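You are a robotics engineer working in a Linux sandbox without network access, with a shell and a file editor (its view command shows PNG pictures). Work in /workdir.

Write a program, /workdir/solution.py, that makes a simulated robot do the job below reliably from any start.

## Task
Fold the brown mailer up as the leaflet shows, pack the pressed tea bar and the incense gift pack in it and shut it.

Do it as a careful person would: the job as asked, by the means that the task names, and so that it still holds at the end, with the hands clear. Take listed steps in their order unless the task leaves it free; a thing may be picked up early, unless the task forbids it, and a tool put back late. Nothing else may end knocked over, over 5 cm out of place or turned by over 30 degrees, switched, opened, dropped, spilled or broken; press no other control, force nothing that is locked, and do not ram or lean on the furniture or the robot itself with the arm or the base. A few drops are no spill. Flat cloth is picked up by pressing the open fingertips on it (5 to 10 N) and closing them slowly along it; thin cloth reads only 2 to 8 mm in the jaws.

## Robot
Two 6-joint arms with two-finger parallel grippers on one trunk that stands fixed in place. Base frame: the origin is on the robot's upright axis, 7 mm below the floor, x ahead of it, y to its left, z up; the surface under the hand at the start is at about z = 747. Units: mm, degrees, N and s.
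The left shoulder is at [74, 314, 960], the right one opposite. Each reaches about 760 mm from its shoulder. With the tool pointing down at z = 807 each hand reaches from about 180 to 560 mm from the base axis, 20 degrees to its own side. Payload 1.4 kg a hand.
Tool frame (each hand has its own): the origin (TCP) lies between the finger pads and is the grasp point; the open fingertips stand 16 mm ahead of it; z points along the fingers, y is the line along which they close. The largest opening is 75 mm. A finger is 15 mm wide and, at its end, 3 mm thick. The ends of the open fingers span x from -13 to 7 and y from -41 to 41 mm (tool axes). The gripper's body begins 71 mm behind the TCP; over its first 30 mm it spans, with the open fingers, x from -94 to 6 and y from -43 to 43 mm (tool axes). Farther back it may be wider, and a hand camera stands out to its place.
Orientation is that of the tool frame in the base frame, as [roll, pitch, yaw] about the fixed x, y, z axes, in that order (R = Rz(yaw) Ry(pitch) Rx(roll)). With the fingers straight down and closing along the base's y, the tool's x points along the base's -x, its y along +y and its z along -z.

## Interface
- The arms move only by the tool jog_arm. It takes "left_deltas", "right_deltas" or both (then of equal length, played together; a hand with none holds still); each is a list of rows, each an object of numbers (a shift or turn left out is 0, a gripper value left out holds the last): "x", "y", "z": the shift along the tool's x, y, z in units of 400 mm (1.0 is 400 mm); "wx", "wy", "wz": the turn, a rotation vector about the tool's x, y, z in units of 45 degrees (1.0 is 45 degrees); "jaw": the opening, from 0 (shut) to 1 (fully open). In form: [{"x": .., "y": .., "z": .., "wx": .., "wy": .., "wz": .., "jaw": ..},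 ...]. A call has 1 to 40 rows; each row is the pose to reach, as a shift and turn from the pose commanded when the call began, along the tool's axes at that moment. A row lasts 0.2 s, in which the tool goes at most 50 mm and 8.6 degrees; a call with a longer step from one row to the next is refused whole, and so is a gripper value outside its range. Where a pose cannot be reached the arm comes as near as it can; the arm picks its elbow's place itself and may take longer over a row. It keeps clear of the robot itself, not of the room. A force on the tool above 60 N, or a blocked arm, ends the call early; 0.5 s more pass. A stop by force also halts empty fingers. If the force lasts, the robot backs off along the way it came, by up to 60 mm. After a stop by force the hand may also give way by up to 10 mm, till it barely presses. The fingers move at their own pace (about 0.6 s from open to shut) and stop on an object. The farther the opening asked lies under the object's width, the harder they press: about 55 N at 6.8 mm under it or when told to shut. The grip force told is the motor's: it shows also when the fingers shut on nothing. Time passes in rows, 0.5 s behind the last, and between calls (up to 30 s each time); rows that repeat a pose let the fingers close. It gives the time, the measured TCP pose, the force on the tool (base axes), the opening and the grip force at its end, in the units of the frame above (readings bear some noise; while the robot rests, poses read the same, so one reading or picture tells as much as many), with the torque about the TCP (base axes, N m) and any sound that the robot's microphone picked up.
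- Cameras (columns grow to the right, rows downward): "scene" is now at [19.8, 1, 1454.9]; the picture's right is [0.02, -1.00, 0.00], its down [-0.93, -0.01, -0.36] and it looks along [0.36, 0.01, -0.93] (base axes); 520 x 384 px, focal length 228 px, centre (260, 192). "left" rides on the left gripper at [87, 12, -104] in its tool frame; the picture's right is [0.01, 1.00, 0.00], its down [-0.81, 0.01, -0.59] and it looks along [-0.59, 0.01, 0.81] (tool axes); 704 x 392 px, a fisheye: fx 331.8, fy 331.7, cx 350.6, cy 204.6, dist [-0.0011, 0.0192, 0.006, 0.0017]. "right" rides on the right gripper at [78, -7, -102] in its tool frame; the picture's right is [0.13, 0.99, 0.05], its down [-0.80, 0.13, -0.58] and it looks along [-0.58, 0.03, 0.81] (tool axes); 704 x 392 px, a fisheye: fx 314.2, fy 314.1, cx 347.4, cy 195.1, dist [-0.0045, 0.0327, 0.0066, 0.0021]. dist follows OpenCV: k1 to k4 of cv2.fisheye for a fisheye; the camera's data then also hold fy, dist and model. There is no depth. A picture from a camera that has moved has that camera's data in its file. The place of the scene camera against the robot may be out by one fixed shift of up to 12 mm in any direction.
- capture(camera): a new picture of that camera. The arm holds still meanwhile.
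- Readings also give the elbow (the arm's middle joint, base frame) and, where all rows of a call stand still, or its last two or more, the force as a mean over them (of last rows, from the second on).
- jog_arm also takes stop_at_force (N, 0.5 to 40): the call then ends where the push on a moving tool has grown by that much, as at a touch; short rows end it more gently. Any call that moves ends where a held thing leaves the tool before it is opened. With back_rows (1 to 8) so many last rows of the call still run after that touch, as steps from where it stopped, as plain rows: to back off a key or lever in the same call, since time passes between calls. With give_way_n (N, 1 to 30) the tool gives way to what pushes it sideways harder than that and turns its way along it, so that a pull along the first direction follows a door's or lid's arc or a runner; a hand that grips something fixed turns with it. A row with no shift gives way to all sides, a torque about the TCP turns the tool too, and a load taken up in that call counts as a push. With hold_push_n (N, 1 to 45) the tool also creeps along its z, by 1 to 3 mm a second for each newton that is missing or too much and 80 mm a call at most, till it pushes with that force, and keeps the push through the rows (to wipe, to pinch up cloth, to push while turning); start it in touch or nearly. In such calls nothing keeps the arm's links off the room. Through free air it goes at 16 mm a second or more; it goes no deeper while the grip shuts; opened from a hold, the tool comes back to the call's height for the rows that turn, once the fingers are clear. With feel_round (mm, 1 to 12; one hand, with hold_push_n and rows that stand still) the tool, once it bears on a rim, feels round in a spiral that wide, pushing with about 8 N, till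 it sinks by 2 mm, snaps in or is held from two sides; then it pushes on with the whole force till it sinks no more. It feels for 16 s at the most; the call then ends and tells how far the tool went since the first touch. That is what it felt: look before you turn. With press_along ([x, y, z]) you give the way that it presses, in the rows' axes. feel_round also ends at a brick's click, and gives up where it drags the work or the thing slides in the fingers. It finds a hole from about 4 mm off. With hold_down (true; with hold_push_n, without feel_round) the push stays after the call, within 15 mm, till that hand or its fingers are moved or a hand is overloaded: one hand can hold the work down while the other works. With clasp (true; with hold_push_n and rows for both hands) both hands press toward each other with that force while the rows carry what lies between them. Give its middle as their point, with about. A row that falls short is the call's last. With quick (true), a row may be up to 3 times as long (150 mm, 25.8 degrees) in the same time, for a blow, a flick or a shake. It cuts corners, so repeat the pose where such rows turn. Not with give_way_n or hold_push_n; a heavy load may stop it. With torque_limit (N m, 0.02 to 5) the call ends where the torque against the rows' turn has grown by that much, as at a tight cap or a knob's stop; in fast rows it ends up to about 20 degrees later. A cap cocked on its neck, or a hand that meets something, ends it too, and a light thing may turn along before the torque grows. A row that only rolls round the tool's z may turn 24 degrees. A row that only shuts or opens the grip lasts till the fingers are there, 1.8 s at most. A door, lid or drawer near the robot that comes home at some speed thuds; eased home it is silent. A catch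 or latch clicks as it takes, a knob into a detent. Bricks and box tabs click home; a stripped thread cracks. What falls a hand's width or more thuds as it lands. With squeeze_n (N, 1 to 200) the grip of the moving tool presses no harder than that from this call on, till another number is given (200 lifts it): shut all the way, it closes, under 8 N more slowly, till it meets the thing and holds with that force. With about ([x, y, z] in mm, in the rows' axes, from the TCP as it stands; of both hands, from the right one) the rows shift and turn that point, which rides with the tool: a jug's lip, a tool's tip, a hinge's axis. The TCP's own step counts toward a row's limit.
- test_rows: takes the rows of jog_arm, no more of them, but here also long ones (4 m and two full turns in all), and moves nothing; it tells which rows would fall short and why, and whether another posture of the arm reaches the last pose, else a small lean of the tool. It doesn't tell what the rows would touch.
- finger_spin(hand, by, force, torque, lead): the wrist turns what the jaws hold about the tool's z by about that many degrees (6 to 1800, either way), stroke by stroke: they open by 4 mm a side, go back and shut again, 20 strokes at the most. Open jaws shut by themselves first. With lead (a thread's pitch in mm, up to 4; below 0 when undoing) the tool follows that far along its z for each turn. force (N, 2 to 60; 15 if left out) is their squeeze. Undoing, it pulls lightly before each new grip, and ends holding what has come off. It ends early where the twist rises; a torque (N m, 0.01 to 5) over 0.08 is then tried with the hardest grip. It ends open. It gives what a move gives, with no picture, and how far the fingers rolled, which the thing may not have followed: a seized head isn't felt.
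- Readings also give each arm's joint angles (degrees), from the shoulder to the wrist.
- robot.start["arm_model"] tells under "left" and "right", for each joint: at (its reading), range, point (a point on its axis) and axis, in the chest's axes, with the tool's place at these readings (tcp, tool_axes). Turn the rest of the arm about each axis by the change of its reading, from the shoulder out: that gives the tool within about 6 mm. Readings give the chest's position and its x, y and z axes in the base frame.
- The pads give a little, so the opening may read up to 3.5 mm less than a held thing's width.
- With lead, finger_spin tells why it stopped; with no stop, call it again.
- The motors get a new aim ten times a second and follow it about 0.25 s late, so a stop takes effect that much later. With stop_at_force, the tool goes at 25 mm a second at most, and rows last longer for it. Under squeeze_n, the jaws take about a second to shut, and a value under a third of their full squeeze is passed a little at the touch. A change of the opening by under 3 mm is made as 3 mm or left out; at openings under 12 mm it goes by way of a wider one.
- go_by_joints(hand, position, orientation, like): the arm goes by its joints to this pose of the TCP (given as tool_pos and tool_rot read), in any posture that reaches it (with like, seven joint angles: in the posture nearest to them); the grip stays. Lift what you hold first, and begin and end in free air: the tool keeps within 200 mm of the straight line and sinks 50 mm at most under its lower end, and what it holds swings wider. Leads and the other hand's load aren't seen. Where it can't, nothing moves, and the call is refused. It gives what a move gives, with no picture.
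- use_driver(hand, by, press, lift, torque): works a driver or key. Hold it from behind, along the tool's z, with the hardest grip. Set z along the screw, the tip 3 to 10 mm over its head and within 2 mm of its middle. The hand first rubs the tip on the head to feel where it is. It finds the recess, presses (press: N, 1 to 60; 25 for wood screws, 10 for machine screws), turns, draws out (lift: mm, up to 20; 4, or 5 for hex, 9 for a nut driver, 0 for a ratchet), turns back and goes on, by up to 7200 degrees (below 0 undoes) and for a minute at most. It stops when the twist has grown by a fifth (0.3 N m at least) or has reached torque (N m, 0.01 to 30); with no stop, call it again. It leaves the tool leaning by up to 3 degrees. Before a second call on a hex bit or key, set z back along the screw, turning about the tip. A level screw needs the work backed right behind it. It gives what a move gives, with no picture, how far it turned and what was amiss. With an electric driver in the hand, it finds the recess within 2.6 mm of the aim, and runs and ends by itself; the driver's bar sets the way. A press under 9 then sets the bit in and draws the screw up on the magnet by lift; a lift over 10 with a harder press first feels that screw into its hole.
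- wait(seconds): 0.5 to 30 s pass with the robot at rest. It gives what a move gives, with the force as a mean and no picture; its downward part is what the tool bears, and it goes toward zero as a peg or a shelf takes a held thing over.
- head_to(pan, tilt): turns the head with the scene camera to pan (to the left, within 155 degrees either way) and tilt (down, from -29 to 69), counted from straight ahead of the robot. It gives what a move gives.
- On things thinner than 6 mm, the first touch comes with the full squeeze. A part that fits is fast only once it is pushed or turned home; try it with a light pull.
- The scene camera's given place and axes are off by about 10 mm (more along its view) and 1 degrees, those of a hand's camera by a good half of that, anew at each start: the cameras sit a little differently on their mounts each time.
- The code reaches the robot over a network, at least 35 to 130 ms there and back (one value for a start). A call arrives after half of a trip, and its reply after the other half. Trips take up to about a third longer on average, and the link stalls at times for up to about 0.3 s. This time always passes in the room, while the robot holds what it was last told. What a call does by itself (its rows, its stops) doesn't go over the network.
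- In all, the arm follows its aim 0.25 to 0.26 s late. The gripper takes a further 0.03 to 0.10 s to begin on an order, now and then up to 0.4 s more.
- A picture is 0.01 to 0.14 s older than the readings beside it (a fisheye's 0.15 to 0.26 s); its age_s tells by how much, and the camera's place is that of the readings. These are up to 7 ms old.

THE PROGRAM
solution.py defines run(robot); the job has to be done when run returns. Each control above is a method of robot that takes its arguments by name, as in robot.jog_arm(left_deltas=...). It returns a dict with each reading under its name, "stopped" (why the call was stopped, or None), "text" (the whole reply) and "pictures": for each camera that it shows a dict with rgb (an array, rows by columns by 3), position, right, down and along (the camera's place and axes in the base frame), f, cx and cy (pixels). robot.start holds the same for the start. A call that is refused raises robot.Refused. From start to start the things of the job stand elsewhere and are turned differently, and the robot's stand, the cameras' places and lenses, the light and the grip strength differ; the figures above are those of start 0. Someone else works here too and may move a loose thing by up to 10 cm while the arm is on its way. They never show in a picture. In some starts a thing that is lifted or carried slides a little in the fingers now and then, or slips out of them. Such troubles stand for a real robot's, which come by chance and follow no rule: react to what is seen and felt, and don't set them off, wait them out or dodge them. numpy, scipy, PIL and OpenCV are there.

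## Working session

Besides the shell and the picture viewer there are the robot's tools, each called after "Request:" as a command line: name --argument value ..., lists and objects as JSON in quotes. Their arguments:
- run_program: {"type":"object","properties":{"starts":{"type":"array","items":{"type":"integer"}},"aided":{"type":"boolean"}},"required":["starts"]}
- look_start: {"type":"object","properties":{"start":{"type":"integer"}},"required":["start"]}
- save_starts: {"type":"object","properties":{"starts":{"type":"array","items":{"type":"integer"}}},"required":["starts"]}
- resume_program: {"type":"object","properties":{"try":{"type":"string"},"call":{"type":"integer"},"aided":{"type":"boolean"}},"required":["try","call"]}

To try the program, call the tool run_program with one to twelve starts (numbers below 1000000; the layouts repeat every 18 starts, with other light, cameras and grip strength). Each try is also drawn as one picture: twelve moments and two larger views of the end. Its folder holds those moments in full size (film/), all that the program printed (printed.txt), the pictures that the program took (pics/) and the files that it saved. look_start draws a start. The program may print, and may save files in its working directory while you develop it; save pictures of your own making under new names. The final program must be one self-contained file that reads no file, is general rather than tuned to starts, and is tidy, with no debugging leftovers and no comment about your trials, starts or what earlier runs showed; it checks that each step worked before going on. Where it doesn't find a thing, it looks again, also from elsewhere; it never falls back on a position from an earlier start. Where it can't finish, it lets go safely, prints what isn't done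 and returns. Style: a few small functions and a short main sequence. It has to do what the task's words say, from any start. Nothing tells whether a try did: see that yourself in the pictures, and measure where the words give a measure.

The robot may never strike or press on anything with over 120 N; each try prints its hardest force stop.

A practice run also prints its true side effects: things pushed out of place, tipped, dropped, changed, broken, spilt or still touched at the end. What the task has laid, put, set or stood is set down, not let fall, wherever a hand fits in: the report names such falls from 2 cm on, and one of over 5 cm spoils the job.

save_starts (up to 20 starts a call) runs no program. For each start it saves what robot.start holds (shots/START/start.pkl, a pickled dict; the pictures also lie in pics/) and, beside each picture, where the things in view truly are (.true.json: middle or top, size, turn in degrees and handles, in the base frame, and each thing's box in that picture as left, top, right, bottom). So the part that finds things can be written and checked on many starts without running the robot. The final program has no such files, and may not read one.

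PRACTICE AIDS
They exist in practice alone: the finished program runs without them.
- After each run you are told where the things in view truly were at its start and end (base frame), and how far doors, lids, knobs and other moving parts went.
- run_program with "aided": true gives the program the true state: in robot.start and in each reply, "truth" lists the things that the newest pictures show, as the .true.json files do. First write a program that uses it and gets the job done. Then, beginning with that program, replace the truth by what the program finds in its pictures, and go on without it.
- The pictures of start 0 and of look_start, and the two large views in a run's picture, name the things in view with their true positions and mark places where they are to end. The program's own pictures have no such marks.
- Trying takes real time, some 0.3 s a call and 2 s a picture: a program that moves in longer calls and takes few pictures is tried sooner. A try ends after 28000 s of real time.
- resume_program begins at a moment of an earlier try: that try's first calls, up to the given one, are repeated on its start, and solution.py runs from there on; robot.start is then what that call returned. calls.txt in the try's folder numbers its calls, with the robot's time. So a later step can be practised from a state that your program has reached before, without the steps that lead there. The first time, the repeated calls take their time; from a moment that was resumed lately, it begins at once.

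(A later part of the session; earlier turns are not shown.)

```bash
cd /workdir && cat src/1_math.py src/2_arm.py src/3_mailer.py
```

```text
"""Fold a roll-end mailer from its flat blank, pack two small cartons in it and shut it.

Millimetres, degrees and newtons throughout. The mailer's own axes are u (to its right),
v (toward its lid) and z (up from the table), from the middle of its base.
"""
import itertools
import math
from dataclasses import dataclass, field, replace

import cv2
import numpy as np
from scipy.optimize import least_squares
from scipy.spatial.transform import Rotation

# ---------------------------------------------------------------- geometry

X, Y, Z = np.eye(3)


class Trouble(Exception):
    """A step cannot be done, or did not work."""


def vec(*numbers):
    return np.array(numbers, float)


def norm(v):
    return np.linalg.norm(v, axis=-1)


def unit(v):
    v = np.asarray(v, float)
    return v / (norm(v)[..., None] + 1e-12)


def dot(a, b):
    return (a * b).sum(-1)


def sind(angle):
    return math.sin(math.radians(angle))


def cosd(angle):
    return math.cos(math.radians(angle))


def atan2d(y, x):
    return math.degrees(math.atan2(y, x))


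def wrap(angle, period=360):
    return (angle + period / 2) % period - period / 2


def rot(turn):
    """The matrix of a rotation vector."""
    return cv2.Rodrigues(np.radians(np.asarray(turn, float)))[0]


def turn_of(matrix):
    return Rotation.from_matrix(matrix).as_rotvec(degrees=True)


def axes(fingers, camera):
    """Tool axes from where the fingers point and the side on which the camera rides."""
    z = unit(fingers)
    x = unit(camera - z * dot(z, np.asarray(camera)))
    return np.c_[x, np.cross(z, x), z]


@dataclass(frozen=True)
class Pose:
    """A hand: the point between its fingertips, its axes, its opening, and the force
    and torque (N m, about that point) with which it pushes."""
    p: np.ndarray
    R: np.ndarray
    gap: float = 75.0
    push: np.ndarray = field(default_factory=lambda: np.zeros(6))

    def but(self, shift=0.0, **changes):
        return replace(self, p=self.p + shift, **changes)

    def pushing(self, force, point):
        return self.but(push=self.push + np.r_[force, np.cross(point - self.p, force) / 1000])

    def toward(self, other, share):
        return Pose(self.p + share * (other.p - self.p),
                    self.R @ rot(share * turn_of(self.R.T @ other.R)),
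                    self.gap + share * (other.gap - self.gap),
                    self.push + share * (other.push - self.push))

    def steps_to(self, other, shift, turn):
        return math.ceil(max(norm(other.p - self.p) / shift,
                             norm(turn_of(self.R.T @ other.R)) / turn, 1))


# ---------------------------------------------------------------- arms

TIP = 16.0
DOWN = axes(-Z, -X)
LIMITS = vec((-148, -88, 16, -88, 2, -118), (173, 118, 175, 88, 178, 118))
MOTOR_GIVE = np.degrees(1 / vec(80, 80, 80, 10, 10, 10))  # degrees per N m, shown by the readings
LINK_GIVE = vec(0, 0, 0, 0.8, 0.8, 0.8)  # degrees per N m, not shown by them
FRICTION = vec(0.25, 0.78, 0.6, 0.45, 0.47, 0.42)  # how far a motor trails its command
PLAY = vec(0.2, 0, 0, 0, 0, 0)  # how far a link trails its motor
# Likely sizes of an arm's errors: its joint zeros, and the shift and tilt of its shoulder.
ARM_DOUBT = vec(0.6, 0.6, 0.6, 2.5, 2.5, 2.5, 8, 4, 0.5, 0.6, 0.6)


class Arm:
    """One arm: its kinematics, its calibration and what it was last told."""

    def __init__(self, name, side):
        self.name, self.side = name, side
        self.shoulder = vec(60, 300 * side, 960)
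        self.errors = np.zeros(len(ARM_DOUBT))
        self.way = np.zeros(6)
        self.mount = self.aim = self.command = self.read = None
        self.adrift = False

    def chain(self, q):
        """The joints' places and axes, and the tool's place and axes."""
        side = self.side
        swing = rot(-side * q[0] * Z)
        across = swing[:, 1]
        upper = self.shoulder + 20 * swing[:, 0]
        elbow = upper + swing @ rot(q[1] * Y) @ vec(0, 0, 264)
        wrist = elbow + swing @ rot((q[1] + q[2] - 90) * Y) @ vec(245, 0, 60)
        pitch = swing @ rot((q[1] + q[2] + q[3] - 180) * Y)
        hand = wrist - 74 * pitch[:, 2]
        tool = pitch @ rot(side * (q[4] - 90) * X) @ rot(side * q[5] * Z) @ DOWN
        places = vec(self.shoulder, upper, elbow, wrist, hand, hand)
        spindles = vec(-side * Z, across, across, across, side * pitch[:, 0], -side * tool[:, 2])
        return places, spindles, hand + tool @ vec(44, 0, 166.3 + TIP), tool

    def nominal(self, q):
        return Pose(*self.chain(q)[2:])

    def solve(self, pose):
        """The nominal joint angles of a pose; out of reach, they lie outside the limits."""
        hand = pose.p - pose.R @ vec(44, 0, 166.3 + TIP) - self.shoulder
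        swing = atan2d(hand[1], hand[0])
        rest = Rotation.from_matrix(rot(-swing * Z) @ pose.R @ DOWN.T)
        pitch, lean, roll = rest.as_euler('YXZ', degrees=True)
        out, up = norm(hand[:2]) - 20 + 74 * sind(pitch), hand[2] + 74 * cosd(pitch)
        upper, fore = 264.0, 252.24
        stretch = (out ** 2 + up ** 2 - upper ** 2 - fore ** 2) / (2 * upper * fore)
        bend = math.degrees(math.acos(min(stretch, 1)))
        lift = atan2d(out, up) - atan2d(fore * sind(bend), upper + fore * cosd(bend))
        elbow = bend + 13.76 - 300 * max(stretch - 1, 0)
        return vec(-self.side * swing, lift, elbow, pitch + 180 - lift - elbow,
                   90 + self.side * lean, self.side * roll)

    def torques(self, q, push):
        """The joints' torques from the hand's weight, and those needed for a push."""
        places, spindles, tip, tool = self.chain(q)

        def of(point, force):
            return dot(spindles, np.cross(point - places, force)) / 1000
        weight = of(tip + tool @ vec(-35, 0, -111), -8.8 * Z) + of(places[4], -7.0 * Z)
        return weight, of(tip, push[:3]) + spindles @ push[3:]

    def true_pose(self, q, way, push=np.zeros(6), errors=None):
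        """Where the hand really is at these motor readings."""
        errors = self.errors if errors is None else errors
        weight, load = self.torques(q, push)
        pose = self.nominal(q + errors[:6] + LINK_GIVE * (weight - load) - PLAY * way)
        tilt = rot(vec(*errors[9:], 0))
        return Pose(self.shoulder + errors[6:9] + tilt @ (pose.p - self.shoulder), tilt @ pose.R)

    def links(self, pose):
        """The angles at which the links bring the hand really to a pose."""
        tilt = rot(vec(*self.errors[9:], 0)).T
        place = self.shoulder + tilt @ (pose.p - self.shoulder - self.errors[6:9])
        return self.solve(Pose(place, tilt @ pose.R)) - self.errors[:6]

    def margin(self, *poses):
        """How many degrees the poses leave to the nearest joint limit, or to a stretched elbow."""
        q = np.array([self.links(pose) for pose in poses])
        return min((q - LIMITS[0]).min(), (LIMITS[1] - q).min(), q[:, 2].min() - 35)

    def order(self, q, way, aim):
        """What to command so that the links come to rest at q, pushing as aimed."""
        weight, load = self.torques(q, aim.push)
        q = q + LINK_GIVE * (load - weight) + MOTOR_GIVE * load + (FRICTION + PLAY) * way
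        within = q.clip(*LIMITS)
        if abs(q - within).max() > 3:
            raise Trouble(f'the {self.name} hand cannot reach {aim.p.round()}')
        return self.nominal(within).but(gap=aim.gap)

    @property
    def pose(self):
        pose = self.true_pose(self.solve(self.read), self.way, self.aim.push)
        return pose.but(gap=self.read.gap)


def rows_for(start, orders):
    """The rows of jog_arm that lead from a commanded pose through further ones."""
    rows = []
    for order in orders:
        shift = start.R.T @ (order.p - start.p - TIP * (order.R - start.R)[:, 2])
        numbers = [*shift / 400, *turn_of(start.R.T @ order.R) / 45, np.clip(order.gap / 75, 0, 1)]
        rows.append(dict(zip(('x', 'y', 'z', 'wx', 'wy', 'wz', 'jaw'), map(float, numbers))))
    return rows


class Rig:
    """Both arms, moved along paths of true poses."""

    def __init__(self, robot):
        self.robot = robot
        self.left, self.right = self.arms = Arm('left', 1), Arm('right', -1)
        self.note(robot.wait(seconds=0.5))
        for arm in self.arms:
            arm.command = arm.aim = arm.read

    def note(self, reply):
        self.reply = reply
        for arm in self.arms:
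            tool = Rotation.from_euler('xyz', reply[arm.name + '_tool_rot'], degrees=True).as_matrix()
            arm.read = Pose(reply[arm.name + '_tool_pos'] + TIP * tool[:, 2], tool,
                            reply[arm.name + '_finger_gap'])

    def wait(self, seconds):
        self.note(self.robot.wait(seconds=seconds))

    def play(self, tracks, rest=0, **options):
        """Play tracks of (link angles, aim), one pair a row."""
        orders = {arm: [arm.command] for arm in tracks}
        states = {arm: [(arm.links(arm.aim), arm.way, arm.aim)] for arm in tracks}
        for row in zip(*(track + track[-1:] * rest for track in tracks.values())):
            goals = {}
            for arm, (q, aim) in zip(tracks, row):
                before, way, _ = states[arm][-1]
                way = np.clip(way + (q - before) / 0.1, -1, 1)
                goals[arm] = orders[arm][-1], arm.order(q, way, aim), (q, way, aim)
            parts = max(start.steps_to(goal, 46, 8.4) for start, goal, _ in goals.values())
            for arm, (start, goal, state) in goals.items():
                orders[arm] += [start.toward(goal, (k + 1) / parts) for k in range(parts)]
                states[arm] += [state] * parts
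        for first in range(1, len(orders[arm]), 40):
            part = slice(first, first + 40)
            rows = {arm.name + '_deltas': rows_for(arm.command, orders[arm][part]) for arm in tracks}
            self.note(self.robot.jog_arm(**rows, **options))
            for arm in tracks:
                arm.command = orders[arm][part][-1]
                _, arm.way, arm.aim = states[arm][part][-1]
            if self.reply['stopped'] or 'short by' in self.reply['text']:
                for arm in tracks:
                    arm.command, arm.adrift = arm.read.but(gap=arm.aim.gap), True
                    arm.aim = arm.pose.but(gap=arm.aim.gap)
                raise Trouble(self.reply['stopped'] or 'a hand fell short')

    def move(self, paths, speed=30, turn=6, **options):
        """Move hands in straight lines through their poses, at so many mm and degrees a row."""
        paths = {arm: path if isinstance(path, list) else [path] for arm, path in paths.items()}
        tracks, at = {arm: [] for arm in paths}, {arm: arm.aim for arm in paths}
        for leg in range(max(map(len, paths.values()))):
            goals = {arm: path[min(leg, len(path) - 1)] for arm, path in paths.items()}
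            count = max(max(at[arm].steps_to(goal, speed, turn),
                            math.ceil(norm(goal.push - at[arm].push) / 6),
                            math.ceil(abs(goal.gap - at[arm].gap) / min(2 * speed, 25)))
                        for arm, goal in goals.items())
            for arm, goal in goals.items():
                aims = [at[arm].toward(goal, (k + 1) / count) for k in range(count)]
                tracks[arm] += [(arm.links(aim), aim) for aim in aims]
            at = goals
        self.play(tracks, **options)

    def grip(self, arm, gap, squeeze=200.0):
        """Open or shut the jaws where the hand is."""
        self.play({arm: [(arm.links(arm.aim), arm.aim.but(gap=gap))]}, rest=4, squeeze_n=squeeze)

    def insist(self, arm, most=16.0):
        """Push harder, up to so many newtons, while something holds the hand back from its aim."""
        for _ in range(4):
            miss = arm.aim.p - arm.pose.p
            harder = arm.aim.pushing(0.3 * miss, arm.aim.p)
            if norm(miss) < 2 or norm(harder.push[:3]) > most:
                return
            self.move({arm: harder})

    def swing(self, goals, **options):
        """Move hands through free air, each joint evenly."""
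        for arm in goals:
            if arm.adrift:
                self.anchor(arm)
        ends = {arm: (arm.links(arm.aim), arm.links(goal)) for arm, goal in goals.items()}
        count = math.ceil(max(max(abs(b - a).max() / 6, 2) for a, b in ends.values()))
        self.play({arm: [(q, goals[arm]) for q in np.linspace(a, b, count + 1)[1:]]
                   for arm, (a, b) in ends.items()}, **options)

    def anchor(self, arm):
        """After a move that was cut short, give the arm a known command again."""
        pose = arm.nominal(arm.solve(arm.read).clip(LIMITS[0] + 3, LIMITS[1] - 3))
        try:
            self.note(self.robot.go_by_joints(
                hand=arm.name, position=(pose.p - TIP * pose.R[:, 2]).tolist(),
                orientation=Rotation.from_matrix(pose.R).as_euler('xyz', degrees=True).tolist(),
                like=self.reply[arm.name + '_joint angles']))
        except self.robot.Refused:
            return
        arm.command, arm.adrift = pose.but(gap=arm.aim.gap), False
        arm.aim = arm.pose.but(gap=arm.aim.gap)


# ---------------------------------------------------------------- the mailer

BOARD = 3.0
MIDDLE, RADIUS = vec(0, 42, 0), 242.0  # the circle round the flat blank


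def mirrored(half):
    return half + [(-u, v) for u, v in half[::-1]]


def cutting_pattern():
    """For each panel: its parent, a point on its crease, the way it extends, and its outline."""
    ear = [(94.9, 57.5), (140, 57.5), (144, 61), (144, 96.5), (119, 110), (94.9, 111.5)]
    panels = {
        'base': (None, (0, 0), (0, 1), mirrored([(98.4, -54), (98.4, 54)])),
        'front': ('base', (0, -54), (0, -1),
                  mirrored([(4, -103.8), (8.7, -108), (10, -113), (94.9, -113), (94.9, -54)])),
        'back': ('base', (0, 54), (0, 1), mirrored([(94.9, 54), (94.9, 113)])),
        'lid': ('back', (0, 113), (0, 1), mirrored([(86.8, 113), (86.8, 217.6)])),
        'tuck': ('lid', (0, 217.6), (0, 1),
                 mirrored([(82.3, 217.6), (82.3, 252), (79.7, 261), (73, 268), (64, 271)])),
    }
    for side in (1, -1):
        for name, parent, u, outline in (
                ('front ear', 'front', 94.9, [(u, -v) for u, v in ear[::-1]]),
                ('back ear', 'back', 94.9, ear),
                ('outer', 'base', 98.4, [(98.4, -55.5), (157.3, -55.5), (157.3, 55.5), (98.4, 55.5)]),
                ('top', ('outer', side), 157.3, [(157.3, -52), (164.2, -52), (164.2, 52), (157.3, 52)]),
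                ('inner', ('top', side), 164.2,
                 [(164.2, -52), (221, -48.5), (221, -39), (224, -37), (224, -20), (221, -18), (221, 18),
                  (224, 20), (224, 37), (221, 39), (221, 48.5), (164.2, 52)]),
                ('wing', 'lid', 86.8,
                 [(86.8, 116), (100, 119.5), (112, 129), (124.5, 143), (137, 162), (137, 195), (86.8, 212)])):
            panels[name, side] = (parent, (side * u, 0), (side, 0),
                                  [(side * a, b) for a, b in outline[::side]])
    return panels


PANELS = cutting_pattern()
NAMES = list(PANELS)


def panel_map():
    """A picture of the flat blank, two pixels to the millimetre, that holds each panel's number."""
    picture = np.full((1200, 1200), 255, np.uint8)
    for number, (_, _, _, outline) in enumerate(PANELS.values()):
        cv2.fillPoly(picture, [np.round(2 * vec(*outline) + 600).astype(np.int32)], number)
    return picture


def rim_samples(step=4.0):
    """Points along all rims and creases, with their directions and their panels' numbers."""
    found = []
    for number, (_, _, _, outline) in enumerate(PANELS.values()):
        corners = np.c_[outline, np.full(len(outline), BOARD / 2)]
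        for a, b in zip(corners, np.roll(corners, -1, 0)):
            count = int(norm(b - a) / step)
            found += [(a + (b - a) * (k + 0.5) / count, unit(b - a), number) for k in range(count)]
    return [np.array(column) for column in zip(*found)]


def carries(crease, panel):
    return panel is not None and (panel == crease or carries(crease, PANELS[panel][0]))


PANEL_MAP = panel_map()
RIM, RIM_WAY, RIM_PANEL = rim_samples()
CARRIED = np.array([[carries(crease, panel) for crease in NAMES] for panel in NAMES])


class Mailer:
    """Where the mailer is and how far each crease is folded; the angle of 'base' is its yaw."""

    def __init__(self, origin, yaw):
        self.origin = vec(*origin)
        self.angle = dict.fromkeys(NAMES, 0.0) | {'base': yaw}

    def folded(self, angles=()):
        other = Mailer(self.origin, 0)
        other.angle = self.angle | dict(angles)
        return other

    @property
    def axes(self):
        return rot(self.angle['base'] * Z)

    @property
    def near(self):
        """The one of its own axes that points toward the robot."""
        return rot(-90 * round(self.angle['base'] / 90) * Z) @ -X

    def placed(self, middle, yaw):
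        """The same mailer with the middle of its blank elsewhere."""
        other = self.folded({'base': yaw})
        other.origin = vec(*middle[:2], self.origin[2]) - other.axes @ MIDDLE
        return other

    def at(self, u, v, z):
        return self.origin + self.axes @ vec(u, v, z)

    def frames(self):
        """For each panel the turn and shift that take points of the flat blank into the room."""
        frames = {'base': (self.axes, self.origin)}
        for name, (parent, crease, way, _) in list(PANELS.items())[1:]:
            turn, shift = frames[parent]
            pivot, fold = vec(*crease, BOARD / 2), rot(self.angle[name] * vec(way[1], -way[0], 0))
            frames[name] = turn @ fold, shift + turn @ (pivot - fold @ pivot)
        return frames

    def on(self, panel, u, v, z=BOARD / 2):
        """Where a point of the flat blank is now, in the mailer's axes."""
        turn, shift = self.frames()[panel]
        return self.axes.T @ (shift + turn @ vec(u, v, z) - self.origin)

    def hand(self, point, tool, gap=0.0, push=(0, 0, 0), finger=None):
        """A pose given in the mailer's axes. With finger, it places the tip that lies that way."""
        aside = 0 if finger is None else np.sign(dot(tool[:, 1], finger)) * gap / 2
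        pose = Pose(self.at(*(point - aside * tool[:, 1])), self.axes @ tool, gap)
        return pose.pushing(self.axes @ vec(*push), self.at(*point))

    def depth(self, eye, rays):
        """How far along each ray the card is met first (infinite for none)."""
        nearest = np.full(rays.shape[:-1], np.inf)
        for number, (turn, shift) in enumerate(self.frames().values()):
            start, way = (eye - shift) @ turn, rays @ turn
            for face in (0, BOARD):
                far = (face - start[2]) / (way[..., 2] + 1e-9)
                cell = (2 * (start[:2] + far[..., None] * way[..., :2]) + 600.5).clip(0, 1199).astype(int)
                met = (PANEL_MAP[cell[..., 1], cell[..., 0]] == number) & (far > 0)
                nearest = np.where(met, np.minimum(nearest, far), nearest)
        return nearest

    def rims(self):
        """The rim points in the room: places, directions, panel normals, and motion per unknown."""
        turns, shifts = map(np.array, zip(*self.frames().values()))
        creases = np.array([(*panel[1], BOARD / 2) for panel in PANELS.values()])
        spindles = np.array([Z] + [(way[1], -way[0], 0) for _, _, way, _ in list(PANELS.values())[1:]])
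        pivots = shifts + np.einsum('nij,nj->ni', turns, creases)
        spindles = np.radians(np.einsum('nij,nj->ni', turns, spindles))
        turns = turns[RIM_PANEL]
        points = shifts[RIM_PANEL] + np.einsum('nij,nj->ni', turns, RIM)
        by_angle = np.cross(spindles, points[:, None] - pivots) * CARRIED[RIM_PANEL][..., None]
        motion = np.concatenate([np.tile(np.eye(3), (len(points), 1, 1)), by_angle], 1)
        return points, np.einsum('nij,nj->ni', turns, RIM_WAY), turns[:, :, 2], motion
```

```bash
cd /workdir && cat src/4_vision.py src/5_cell.py
```

```text
# ---------------------------------------------------------------- pictures

# The outline of a finger as its camera sees it, from the middle of its tip's inner edge.
FINGER = vec((-55.9, 2.1, -60), (-6.3, -0.5, -2), (5.8, 0, -0.3), (7, 2.5, -0.8),
             (7.8, 6.8, -29.2), (9.1, 23.2, -71.8))


def sample(image, pixels):
    """The image's values at an array of (column, row)."""
    pixels = np.atleast_2d(pixels).astype(np.float32)
    grid = pixels.reshape(len(pixels), -1, 2)
    values = cv2.remap(image, grid, None, cv2.INTER_CUBIC, borderMode=cv2.BORDER_REPLICATE)
    return values.reshape(pixels.shape[:-1] + image.shape[2:])


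def block(*spans):
    return vec(*itertools.product(*spans))


def hand_parts(pose):
    """The fingers, body and camera of a hand, each as the corners of a convex piece."""
    finger = np.r_[block((-7, 7), (0, 3), (0,)), block((-70, 9), (0, 26), (-72, -84))]
    parts = [(finger + Y * pose.gap / 2) * (1, side, 1) for side in (1, -1)]
    parts += [block((-94, 9), (-45, 45), (-78, -125)), block((-78, -10), (-34, 34), (-125, -225))]
    parts += [block((0, 105), (-22, 22), (-105, -150))]
    return [pose.p + part @ pose.R.T for part in parts]


class View:
    """A picture, with the best knowledge of where it was taken from."""

    def __init__(self, picture):
        self.lens = {key: value for key, value in picture.items() if key != 'rgb'}
        self.eye = vec(*picture['position'])
        self.axes = np.c_[picture['right'], picture['down'], picture['along']]
        self.rgb = cv2.GaussianBlur(picture['rgb'].astype(np.float32), (0, 0), 0.7) + 6
        self.warmth = np.log(self.rgb[..., 0] / self.rgb[..., 2])
        self.hidden = (self.rgb.max(2) < 14).astype(np.uint8)
        self.hidden[[0, -1]] = self.hidden[:, [0, -1]] = 1
        self.pivot, self.doubt = self.eye, np.zeros(6)

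    def project(self, points):
        lens, local = self.lens, (points - self.eye) @ self.axes
        off = norm(local[..., :2]) + 1e-9
        angle = np.arctan2(off, local[..., 2])
        if 'dist' in lens:
            angle = np.minimum(angle, 1.8)
            radius = angle * np.polyval([*lens['dist'][::-1], 1], angle ** 2)
        else:
            radius = np.tan(np.minimum(angle, 1.5))
        focal = vec(lens['f'], lens.get('fy', lens['f']))
        return local[..., :2] * (radius / off)[..., None] * focal + (lens['cx'], lens['cy'])

    def across(self, points, ways, outward):
        """Edges in the picture: their pixels, their normals, and pixels per mm outward."""
        pixels = self.project(points)
        normals = unit(self.project(points + 0.1 * ways) - pixels)[:, ::-1] * (1, -1)
        scale = dot(normals, self.project(points + 0.1 * outward) - pixels) / 0.1
        return pixels, normals * np.sign(scale)[:, None], abs(scale)

    def hide(self, corners):
        """Mark what a convex piece of the robot covers."""
        points = (corners[:, None] + corners[None]).reshape(-1, 3) / 2
        points = points[unit(points - self.eye) @ self.axes[:, 2] > 0]
        if len(points) > 2:
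            cv2.fillConvexPoly(self.hidden, cv2.convexHull(self.project(points).astype(np.int32)), 1)

    def shows(self, pixels, margin=4):
        grown = cv2.dilate(self.hidden, np.ones((2 * margin + 1,) * 2))
        return sample(grown.astype(np.float32), pixels) < 0.5

    def nudge(self, change):
        turn = rot(change[3:])
        self.eye = self.pivot + change[:3] + turn @ (self.eye - self.pivot)
        self.axes, self.pivot = turn @ self.axes, self.pivot + change[:3]

    def learn_colours(self, mailer):
        """How warm the card and the table look in this picture."""
        around = self.project(mailer.origin + block(range(-260, 261, 10), range(-260, 261, 10), (0,)))
        seen = sample(self.warmth, around[self.shows(around, 8)].reshape(-1, 2).tolist() + [(0, 0)])
        cold, warm = np.percentile(seen, (5, 97))
        for _ in range(3):
            middle = (cold + warm) / 2
            cold, warm = np.median(seen[seen <= middle]), np.percentile(seen[seen >= middle], 70)
        self.cold, self.warm = cold, max(warm, cold + 0.5)


def match_rims(view, mailer, rims, reach):
    """Find the card's outline against the table near where the model has it.

    Gives the numbers of the rim points found, their outward directions, the pixels per mm
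    that way, and by how many pixels each has to move outward.
    """
    points, ways, normals, _ = rims
    rays = unit(points - view.eye)
    outward = unit(np.cross(ways, rays))
    outward *= np.sign(dot(outward, np.cross(ways, normals)))[:, None]
    points = points + normals * BOARD / 2 * np.sign(dot(normals, outward))[:, None]
    pixels, across, scale = view.across(points, ways, outward)
    beyond = points + outward * np.maximum(vec(1, 4)[:, None], vec(1, 3.5)[:, None] / (scale + 0.01))[..., None]
    free = np.isinf(mailer.depth(view.eye, unit(beyond - view.eye))).all(0)
    chosen = np.flatnonzero(free & view.shows(pixels))
    if not len(chosen):
        return chosen, outward[chosen], scale[chosen], scale[chosen]
    offsets = np.arange(-reach - 3, reach + 3.01, 0.25)
    lines = pixels[chosen, None] + across[chosen, None] * offsets[:, None]
    card = (sample(view.warmth, lines) - view.cold) / (view.warm - view.cold)
    brown = sample(view.rgb[..., 0] - np.float32(np.exp(view.cold)) * view.rgb[..., 2], lines)
    drop = (brown[:, 8:-16] - brown[:, 16:-8]) * (card[:, :-24] > 0.7) * (abs(card[:, 24:]) < 0.25)
    drop *= view.shows(lines[:, 12:-12], 2) * (1 - 0.5 * abs(offsets[12:-12]) / reach)
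    found = drop.max(1) > 4
    chosen = chosen[found]
    return chosen, outward[chosen], scale[chosen], offsets[12:-12][drop[found].argmax(1)]


def fit(mailer, views, doubt, reaches=(20, 14, 9, 6, 4, 3)):
    """Move the model, and each view within its own doubt, until their outlines agree.

    doubt holds how far the origin and the angles may be off. Gives the number of rim points
    that agree, and the doubt that is left.
    """
    doubts = np.concatenate([doubt] + [view.doubt for view in views])
    moved = np.zeros(len(doubts))
    for view in views:
        view.learn_colours(mailer)
    for reach in reaches:
        rims, rows, misses, widths = mailer.rims(), [], [], []
        for k, view in enumerate(views):
            near = reach if 'dist' in view.lens else max(reach / 3, 1.5)
            chosen, outward, scale, miss = match_rims(view, mailer, rims, near)
            row = np.zeros((len(chosen), len(doubts)))
            row[:, :len(doubt)] = np.einsum('nij,nj->ni', rims[3][chosen], outward)
            lever = np.radians(np.cross(rims[0][chosen] - view.pivot, outward))
            row[:, len(doubt) + 6 * k:][:, :6] = -np.c_[outward, lever]
            rows.append(row * scale[:, None] * doubts)
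            misses.append(miss)
            widths.append(np.full(len(miss), near / 4))
        rows, misses, widths = np.vstack(rows), np.concatenate(misses), np.concatenate(widths)
        step = np.zeros(len(doubts))
        for _ in range(8):
            weights = 0.3 / (widths ** 2 + (rows @ step - misses) ** 2)
            system = rows.T @ (rows * weights[:, None]) + np.eye(len(doubts))
            step = np.linalg.solve(system, rows.T @ (weights * misses) - moved)
        moved += step
        change = step * doubts
        mailer.origin = mailer.origin + change[:3]
        mailer.angle = {name: mailer.angle[name] + by for name, by in zip(NAMES, change[3:])}
        for view, by in zip(views, change[len(doubt):].reshape(-1, 6)):
            view.nudge(by)
    left = np.sqrt(np.diag(np.linalg.inv(system))) * doubts
    return int((abs(rows @ step - misses) < 1.5 * widths).sum()), left[:len(doubt)]


def doubts(place=0.0, yaw=0.0, angles=(), others=0.0, height=0.0):
    return vec(place, place, height, yaw, *(dict(angles).get(name, others) for name in NAMES[1:]))


def find_blank(view):
    """Search the head's picture for the flat blank, at any place, turn and likely height."""
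    cell, best = 5, (0.55, None)
    for height in (725, 755):
        x, y = np.meshgrid(np.arange(-150, 1000, cell), np.arange(-850, 850, cell))
        pixels = view.project(np.dstack([x, y, np.full(x.shape, height)]))
        warmth, shown = sample(view.warmth, pixels), view.shows(pixels, 1)
        cold = np.percentile(warmth[shown & (abs(x - 430) < 200) & (abs(y) < 550)], 20)
        card = ((warmth - cold - 0.45) * 4).clip(-1, 1).astype(np.float32) * shown
        x, y = np.meshgrid(*[np.arange(-310, 311, cell)] * 2)
        for yaw in range(0, 360, 4):
            flat = (2 * np.dstack([x, y]) @ rot(yaw * Z)[:2, :2] + 600).clip(0, 1199).astype(int)
            inside = (PANEL_MAP[flat[..., 1], flat[..., 0]] < 255).astype(np.float32)
            ring = cv2.dilate(inside, np.ones((9, 9))) - inside
            shape = (inside / inside.sum() + -ring / ring.sum()) / 2
            _, score, _, (i, j) = cv2.minMaxLoc(cv2.matchTemplate(card, shape, cv2.TM_CCORR))
            if score > best[0]:
                best = score, Mailer((160 + cell * i, -540 + cell * j, 740), wrap(yaw))
    return best[1]


def find_mount(view, gap):
    """Correct a hand camera's place in its tool's axes, from the outline of the open fingers."""
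    points, ways = [], []
    for side in (1, -1):
        corners = (FINGER + Y * gap / 2) * (1, side, 1)
        for a, b, count in zip(corners, corners[1:], (12, 3, 2, 8, 10)):
            points += list(np.linspace(a, b, count + 2)[1:-1])
            ways += [side * unit(b - a)] * count
    points, ways = np.array(points), np.array(ways)
    outward = unit(np.cross(ways, points - view.eye))
    light = view.rgb.max(2)
    shifts = block(*[np.arange(-19.2, 19.3, 1.6)] * 3)
    pixels, across = view.project(points - shifts[:, None]), view.across(points, ways, outward)[1]
    smooth = cv2.GaussianBlur(np.log(light + 14), (0, 0), 1.5)
    scores = np.tanh(4 * (sample(smooth, pixels + 3 * across) - sample(smooth, pixels - 3 * across)))
    eye, turn, change = view.eye, view.axes, np.r_[shifts[scores.mean(1).argmax()], 0, 0, 0]

    def misses(change, goals=0.0):
        view.eye, view.axes = eye + change[:3], turn @ rot(change[3:])
        return np.r_[dot(view.project(points) - goals, across) / 0.4, change / vec(5, 5, 5, 0.4, 0.4, 0.4)]
    for reach in (5, 3, 2):
        misses(change)
        offsets = np.arange(-reach - 1, reach + 1.01, 0.125)
        lines = view.project(points)[:, None] + across[:, None] * offsets[:, None]
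        values = sample(light, lines)
        goals = lines[np.arange(len(lines)), 8 + (values[:, 16:] - values[:, :-16]).argmax(1)]
        change = least_squares(misses, change, args=(goals,), loss='cauchy', f_scale=reach).x
    return eye + change[:3], turn @ rot(change[3:])


# ---------------------------------------------------------------- seeing and calibrating

CLEAR = 960.0  # a height at which the hands pass over the table


class Cell(Rig):
    """The robot with what it knows of the table and the mailer."""

    def __init__(self, robot):
        super().__init__(robot)
        self.box = self.head = None
        self.surveys = []

    def arm_on(self, side):
        """The arm on the mailer's right (1) or left (-1), with its lid away from the robot."""
        return self.right if side > 0 else self.left

    def other(self, arm):
        return self.left if arm is self.right else self.right

    def view(self, arm=None):
        """A new picture from a hand, or from the head."""
        name = arm.name if arm else 'scene'
        view = View(self.robot.capture(camera=name)['pictures'][name])
        if arm is None:
            view.eye, view.axes = self.head or (view.eye, view.axes)
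            view.pivot, view.doubt = vec(380, 0, 740), vec(0.7, 0.7, 0.7, 0.3, 0.3, 0.1)
            view.hide(block((0, 172), (-420, 420), (830, 892)))
        elif arm.mount:
            self.place_view(view, arm, arm.pose)
        else:
            return view
        for other in self.arms:
            parts = hand_parts(other.pose)
            if other is not arm:
                joints = other.chain(other.solve(other.read))[0]
                thick = block(*[(-33, 33)] * 3)
                parts += [np.r_[a + thick, b + thick] for a, b in zip(joints[1:4], joints[2:5])]
            for part in parts[:3] if other is arm else parts:
                view.hide(part)
        return view

    @staticmethod
    def place_view(view, arm, pose):
        view.eye, view.axes = pose.p + pose.R @ arm.mount[0], pose.R @ arm.mount[1]
        view.pivot, view.doubt = pose.p, vec(1.5, 1.5, 1.0, 0.3, 0.3, 0.3)

    def rest_pose(self, arm):
        return Pose(vec(250, 400 * arm.side, CLEAR), DOWN)

    def park(self, *arms):
        """Take hands straight up and then out to their sides."""
        arms = arms or self.arms
        self.move({arm: arm.aim.but(Z * max(CLEAR - 60 - arm.aim.p[2], 0)) for arm in arms})
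        self.swing({arm: self.rest_pose(arm) for arm in arms}, rest=1)

    def find_blank(self):
        """Find the flat blank with the head, turning it where that fails."""
        for pan in (0, -25, 25):
            self.note(self.robot.head_to(pan=pan, tilt=62))
            view = self.view()
            self.box = find_blank(view)
            if self.box:
                fit(self.box, [view], doubts(20, 5, height=15))
                return
        raise Trouble('the flat blank is not in sight')

    def survey(self, looks):
        """Look at the flat blank from several poses, and learn the arms' and cameras' errors."""
        shots, middle = [], self.box.at(0, 30, 0)
        for arm in self.arms:
            for ahead, aside, up, fingers, camera in looks:
                flip = vec(1, arm.side, 1)
                place = vec(np.clip(middle[0] + ahead, 290, 460), middle[1] + aside * arm.side, middle[2] + up)
                pose = Pose(place, axes(flip * fingers, flip * camera))
                while arm.margin(pose) < 5 and pose.p[1] * arm.side < 250:
                    pose = pose.but(15 * arm.side * Y)
                if arm.margin(pose) >= 5:
                    self.swing({arm: pose}, rest=2)
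                    shots.append((arm, self.view(arm), arm.read, arm.way, arm.pose))
            self.park(arm)
        for arm in self.arms:
            if not arm.mount:
                self.learn_mount(arm, [shot for shot in shots if shot[0] is arm])
        sightings = []
        for arm, view, read, way, pose in shots:
            self.place_view(view, arm, pose)
            for part in hand_parts(pose)[:3]:
                view.hide(part)
            view.pivot, view.doubt = view.eye, vec(12, 12, 10, 3, 3, 3)
            if fit(self.box, [view], doubts(), (60, 45, 30, 20, 12, 8, 5, 3, 3))[0] > 70:
                tool = view.axes @ arm.mount[1].T
                tip = view.eye - tool @ arm.mount[0] - self.box.origin
                sightings.append((arm, arm.solve(read), way, Pose(tip @ self.box.axes, self.box.axes.T @ tool)))
        self.surveys.append((np.r_[self.box.origin[:2], self.box.angle['base']], sightings))
        self.calibrate()

    @staticmethod
    def learn_mount(arm, shots):
        _, first, read, _, _ = shots[0]
        view = View(first.lens | {'rgb': np.mean([shot[1].rgb for shot in shots], 0)})
        view.eye, view.axes = (view.eye - read.p) @ read.R, read.R.T @ view.axes
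        arm.mount = find_mount(view, read.gap)

    def calibrate(self):
        """Fit the arms' errors, the table's height and the blank's places to all sightings."""
        count = len(ARM_DOUBT)

        def misses(unknowns):
            errors = dict(zip(self.arms, unknowns[:2 * count].reshape(2, -1) * ARM_DOUBT))
            result = [unknowns[:2 * count]]
            for (x, y, yaw), (_, sightings) in zip(unknowns[2 * count + 1:].reshape(-1, 3), self.surveys):
                blank = Mailer((x, y, unknowns[2 * count]), yaw)
                for arm, q, way, seen in sightings:
                    pose, seen = arm.true_pose(q, way, errors=errors[arm]), blank.hand(seen.p, seen.R)
                    result += [(pose.p - seen.p + 25 * (pose.R - seen.R)[:, 2]) / vec(1.6, 1.6, 0.8),
                               turn_of(pose.R @ seen.R.T) / 0.35]
            return np.concatenate(result)
        start = np.concatenate([np.zeros(2 * count), self.box.origin[2:]] + [place for place, _ in self.surveys])
        unknowns = least_squares(misses, start, loss='soft_l1', f_scale=2.5, x_scale='jac', max_nfev=12).x
        self.misses = misses(unknowns)  #DEV
        for arm, errors in zip(self.arms, unknowns[:2 * count].reshape(2, -1) * ARM_DOUBT):
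            arm.errors = errors
            arm.aim = arm.pose.but(gap=arm.aim.gap)
        self.box = Mailer((*unknowns[-3:-1], unknowns[2 * count]), unknowns[-1])
        self.head = None
        view = self.view()
        view.pivot, view.doubt = view.eye, vec(10, 10, 14, 1, 1, 1)
        fit(self.box, [view], doubts(), (45, 30, 20, 12, 6, 4, 3))
        self.head = view.eye, view.axes


# Where the hands look at the blank from: ahead, to their own side, up; fingers and camera.
FIRST_LOOKS = (
    (-30, 130, 150, (0.1, -0.3, -1), (-1, 0, 0)),
    (0, 60, 110, (0.3, 0.2, -1), (-0.3, 1, 0)),
    (40, 30, 110, (-0.3, -0.1, -1), (-1, -1, 0)),
)
MORE_LOOKS = (
    (-40, 150, 80, (0, -1, -1), (-1, 0, 0)),
    (70, 60, 90, (0.2, -0.3, -1), (0, 1, 0)),
    (-110, -20, 80, (-0.5, -0.3, -1), (0, 1, 0)),
    (-20, -60, 80, (0, 0, -1), (-1, 0, 0)),
    (-60, 120, 80, (0.2, 0.4, -1), (-1, -1.5, 0)),
)
```

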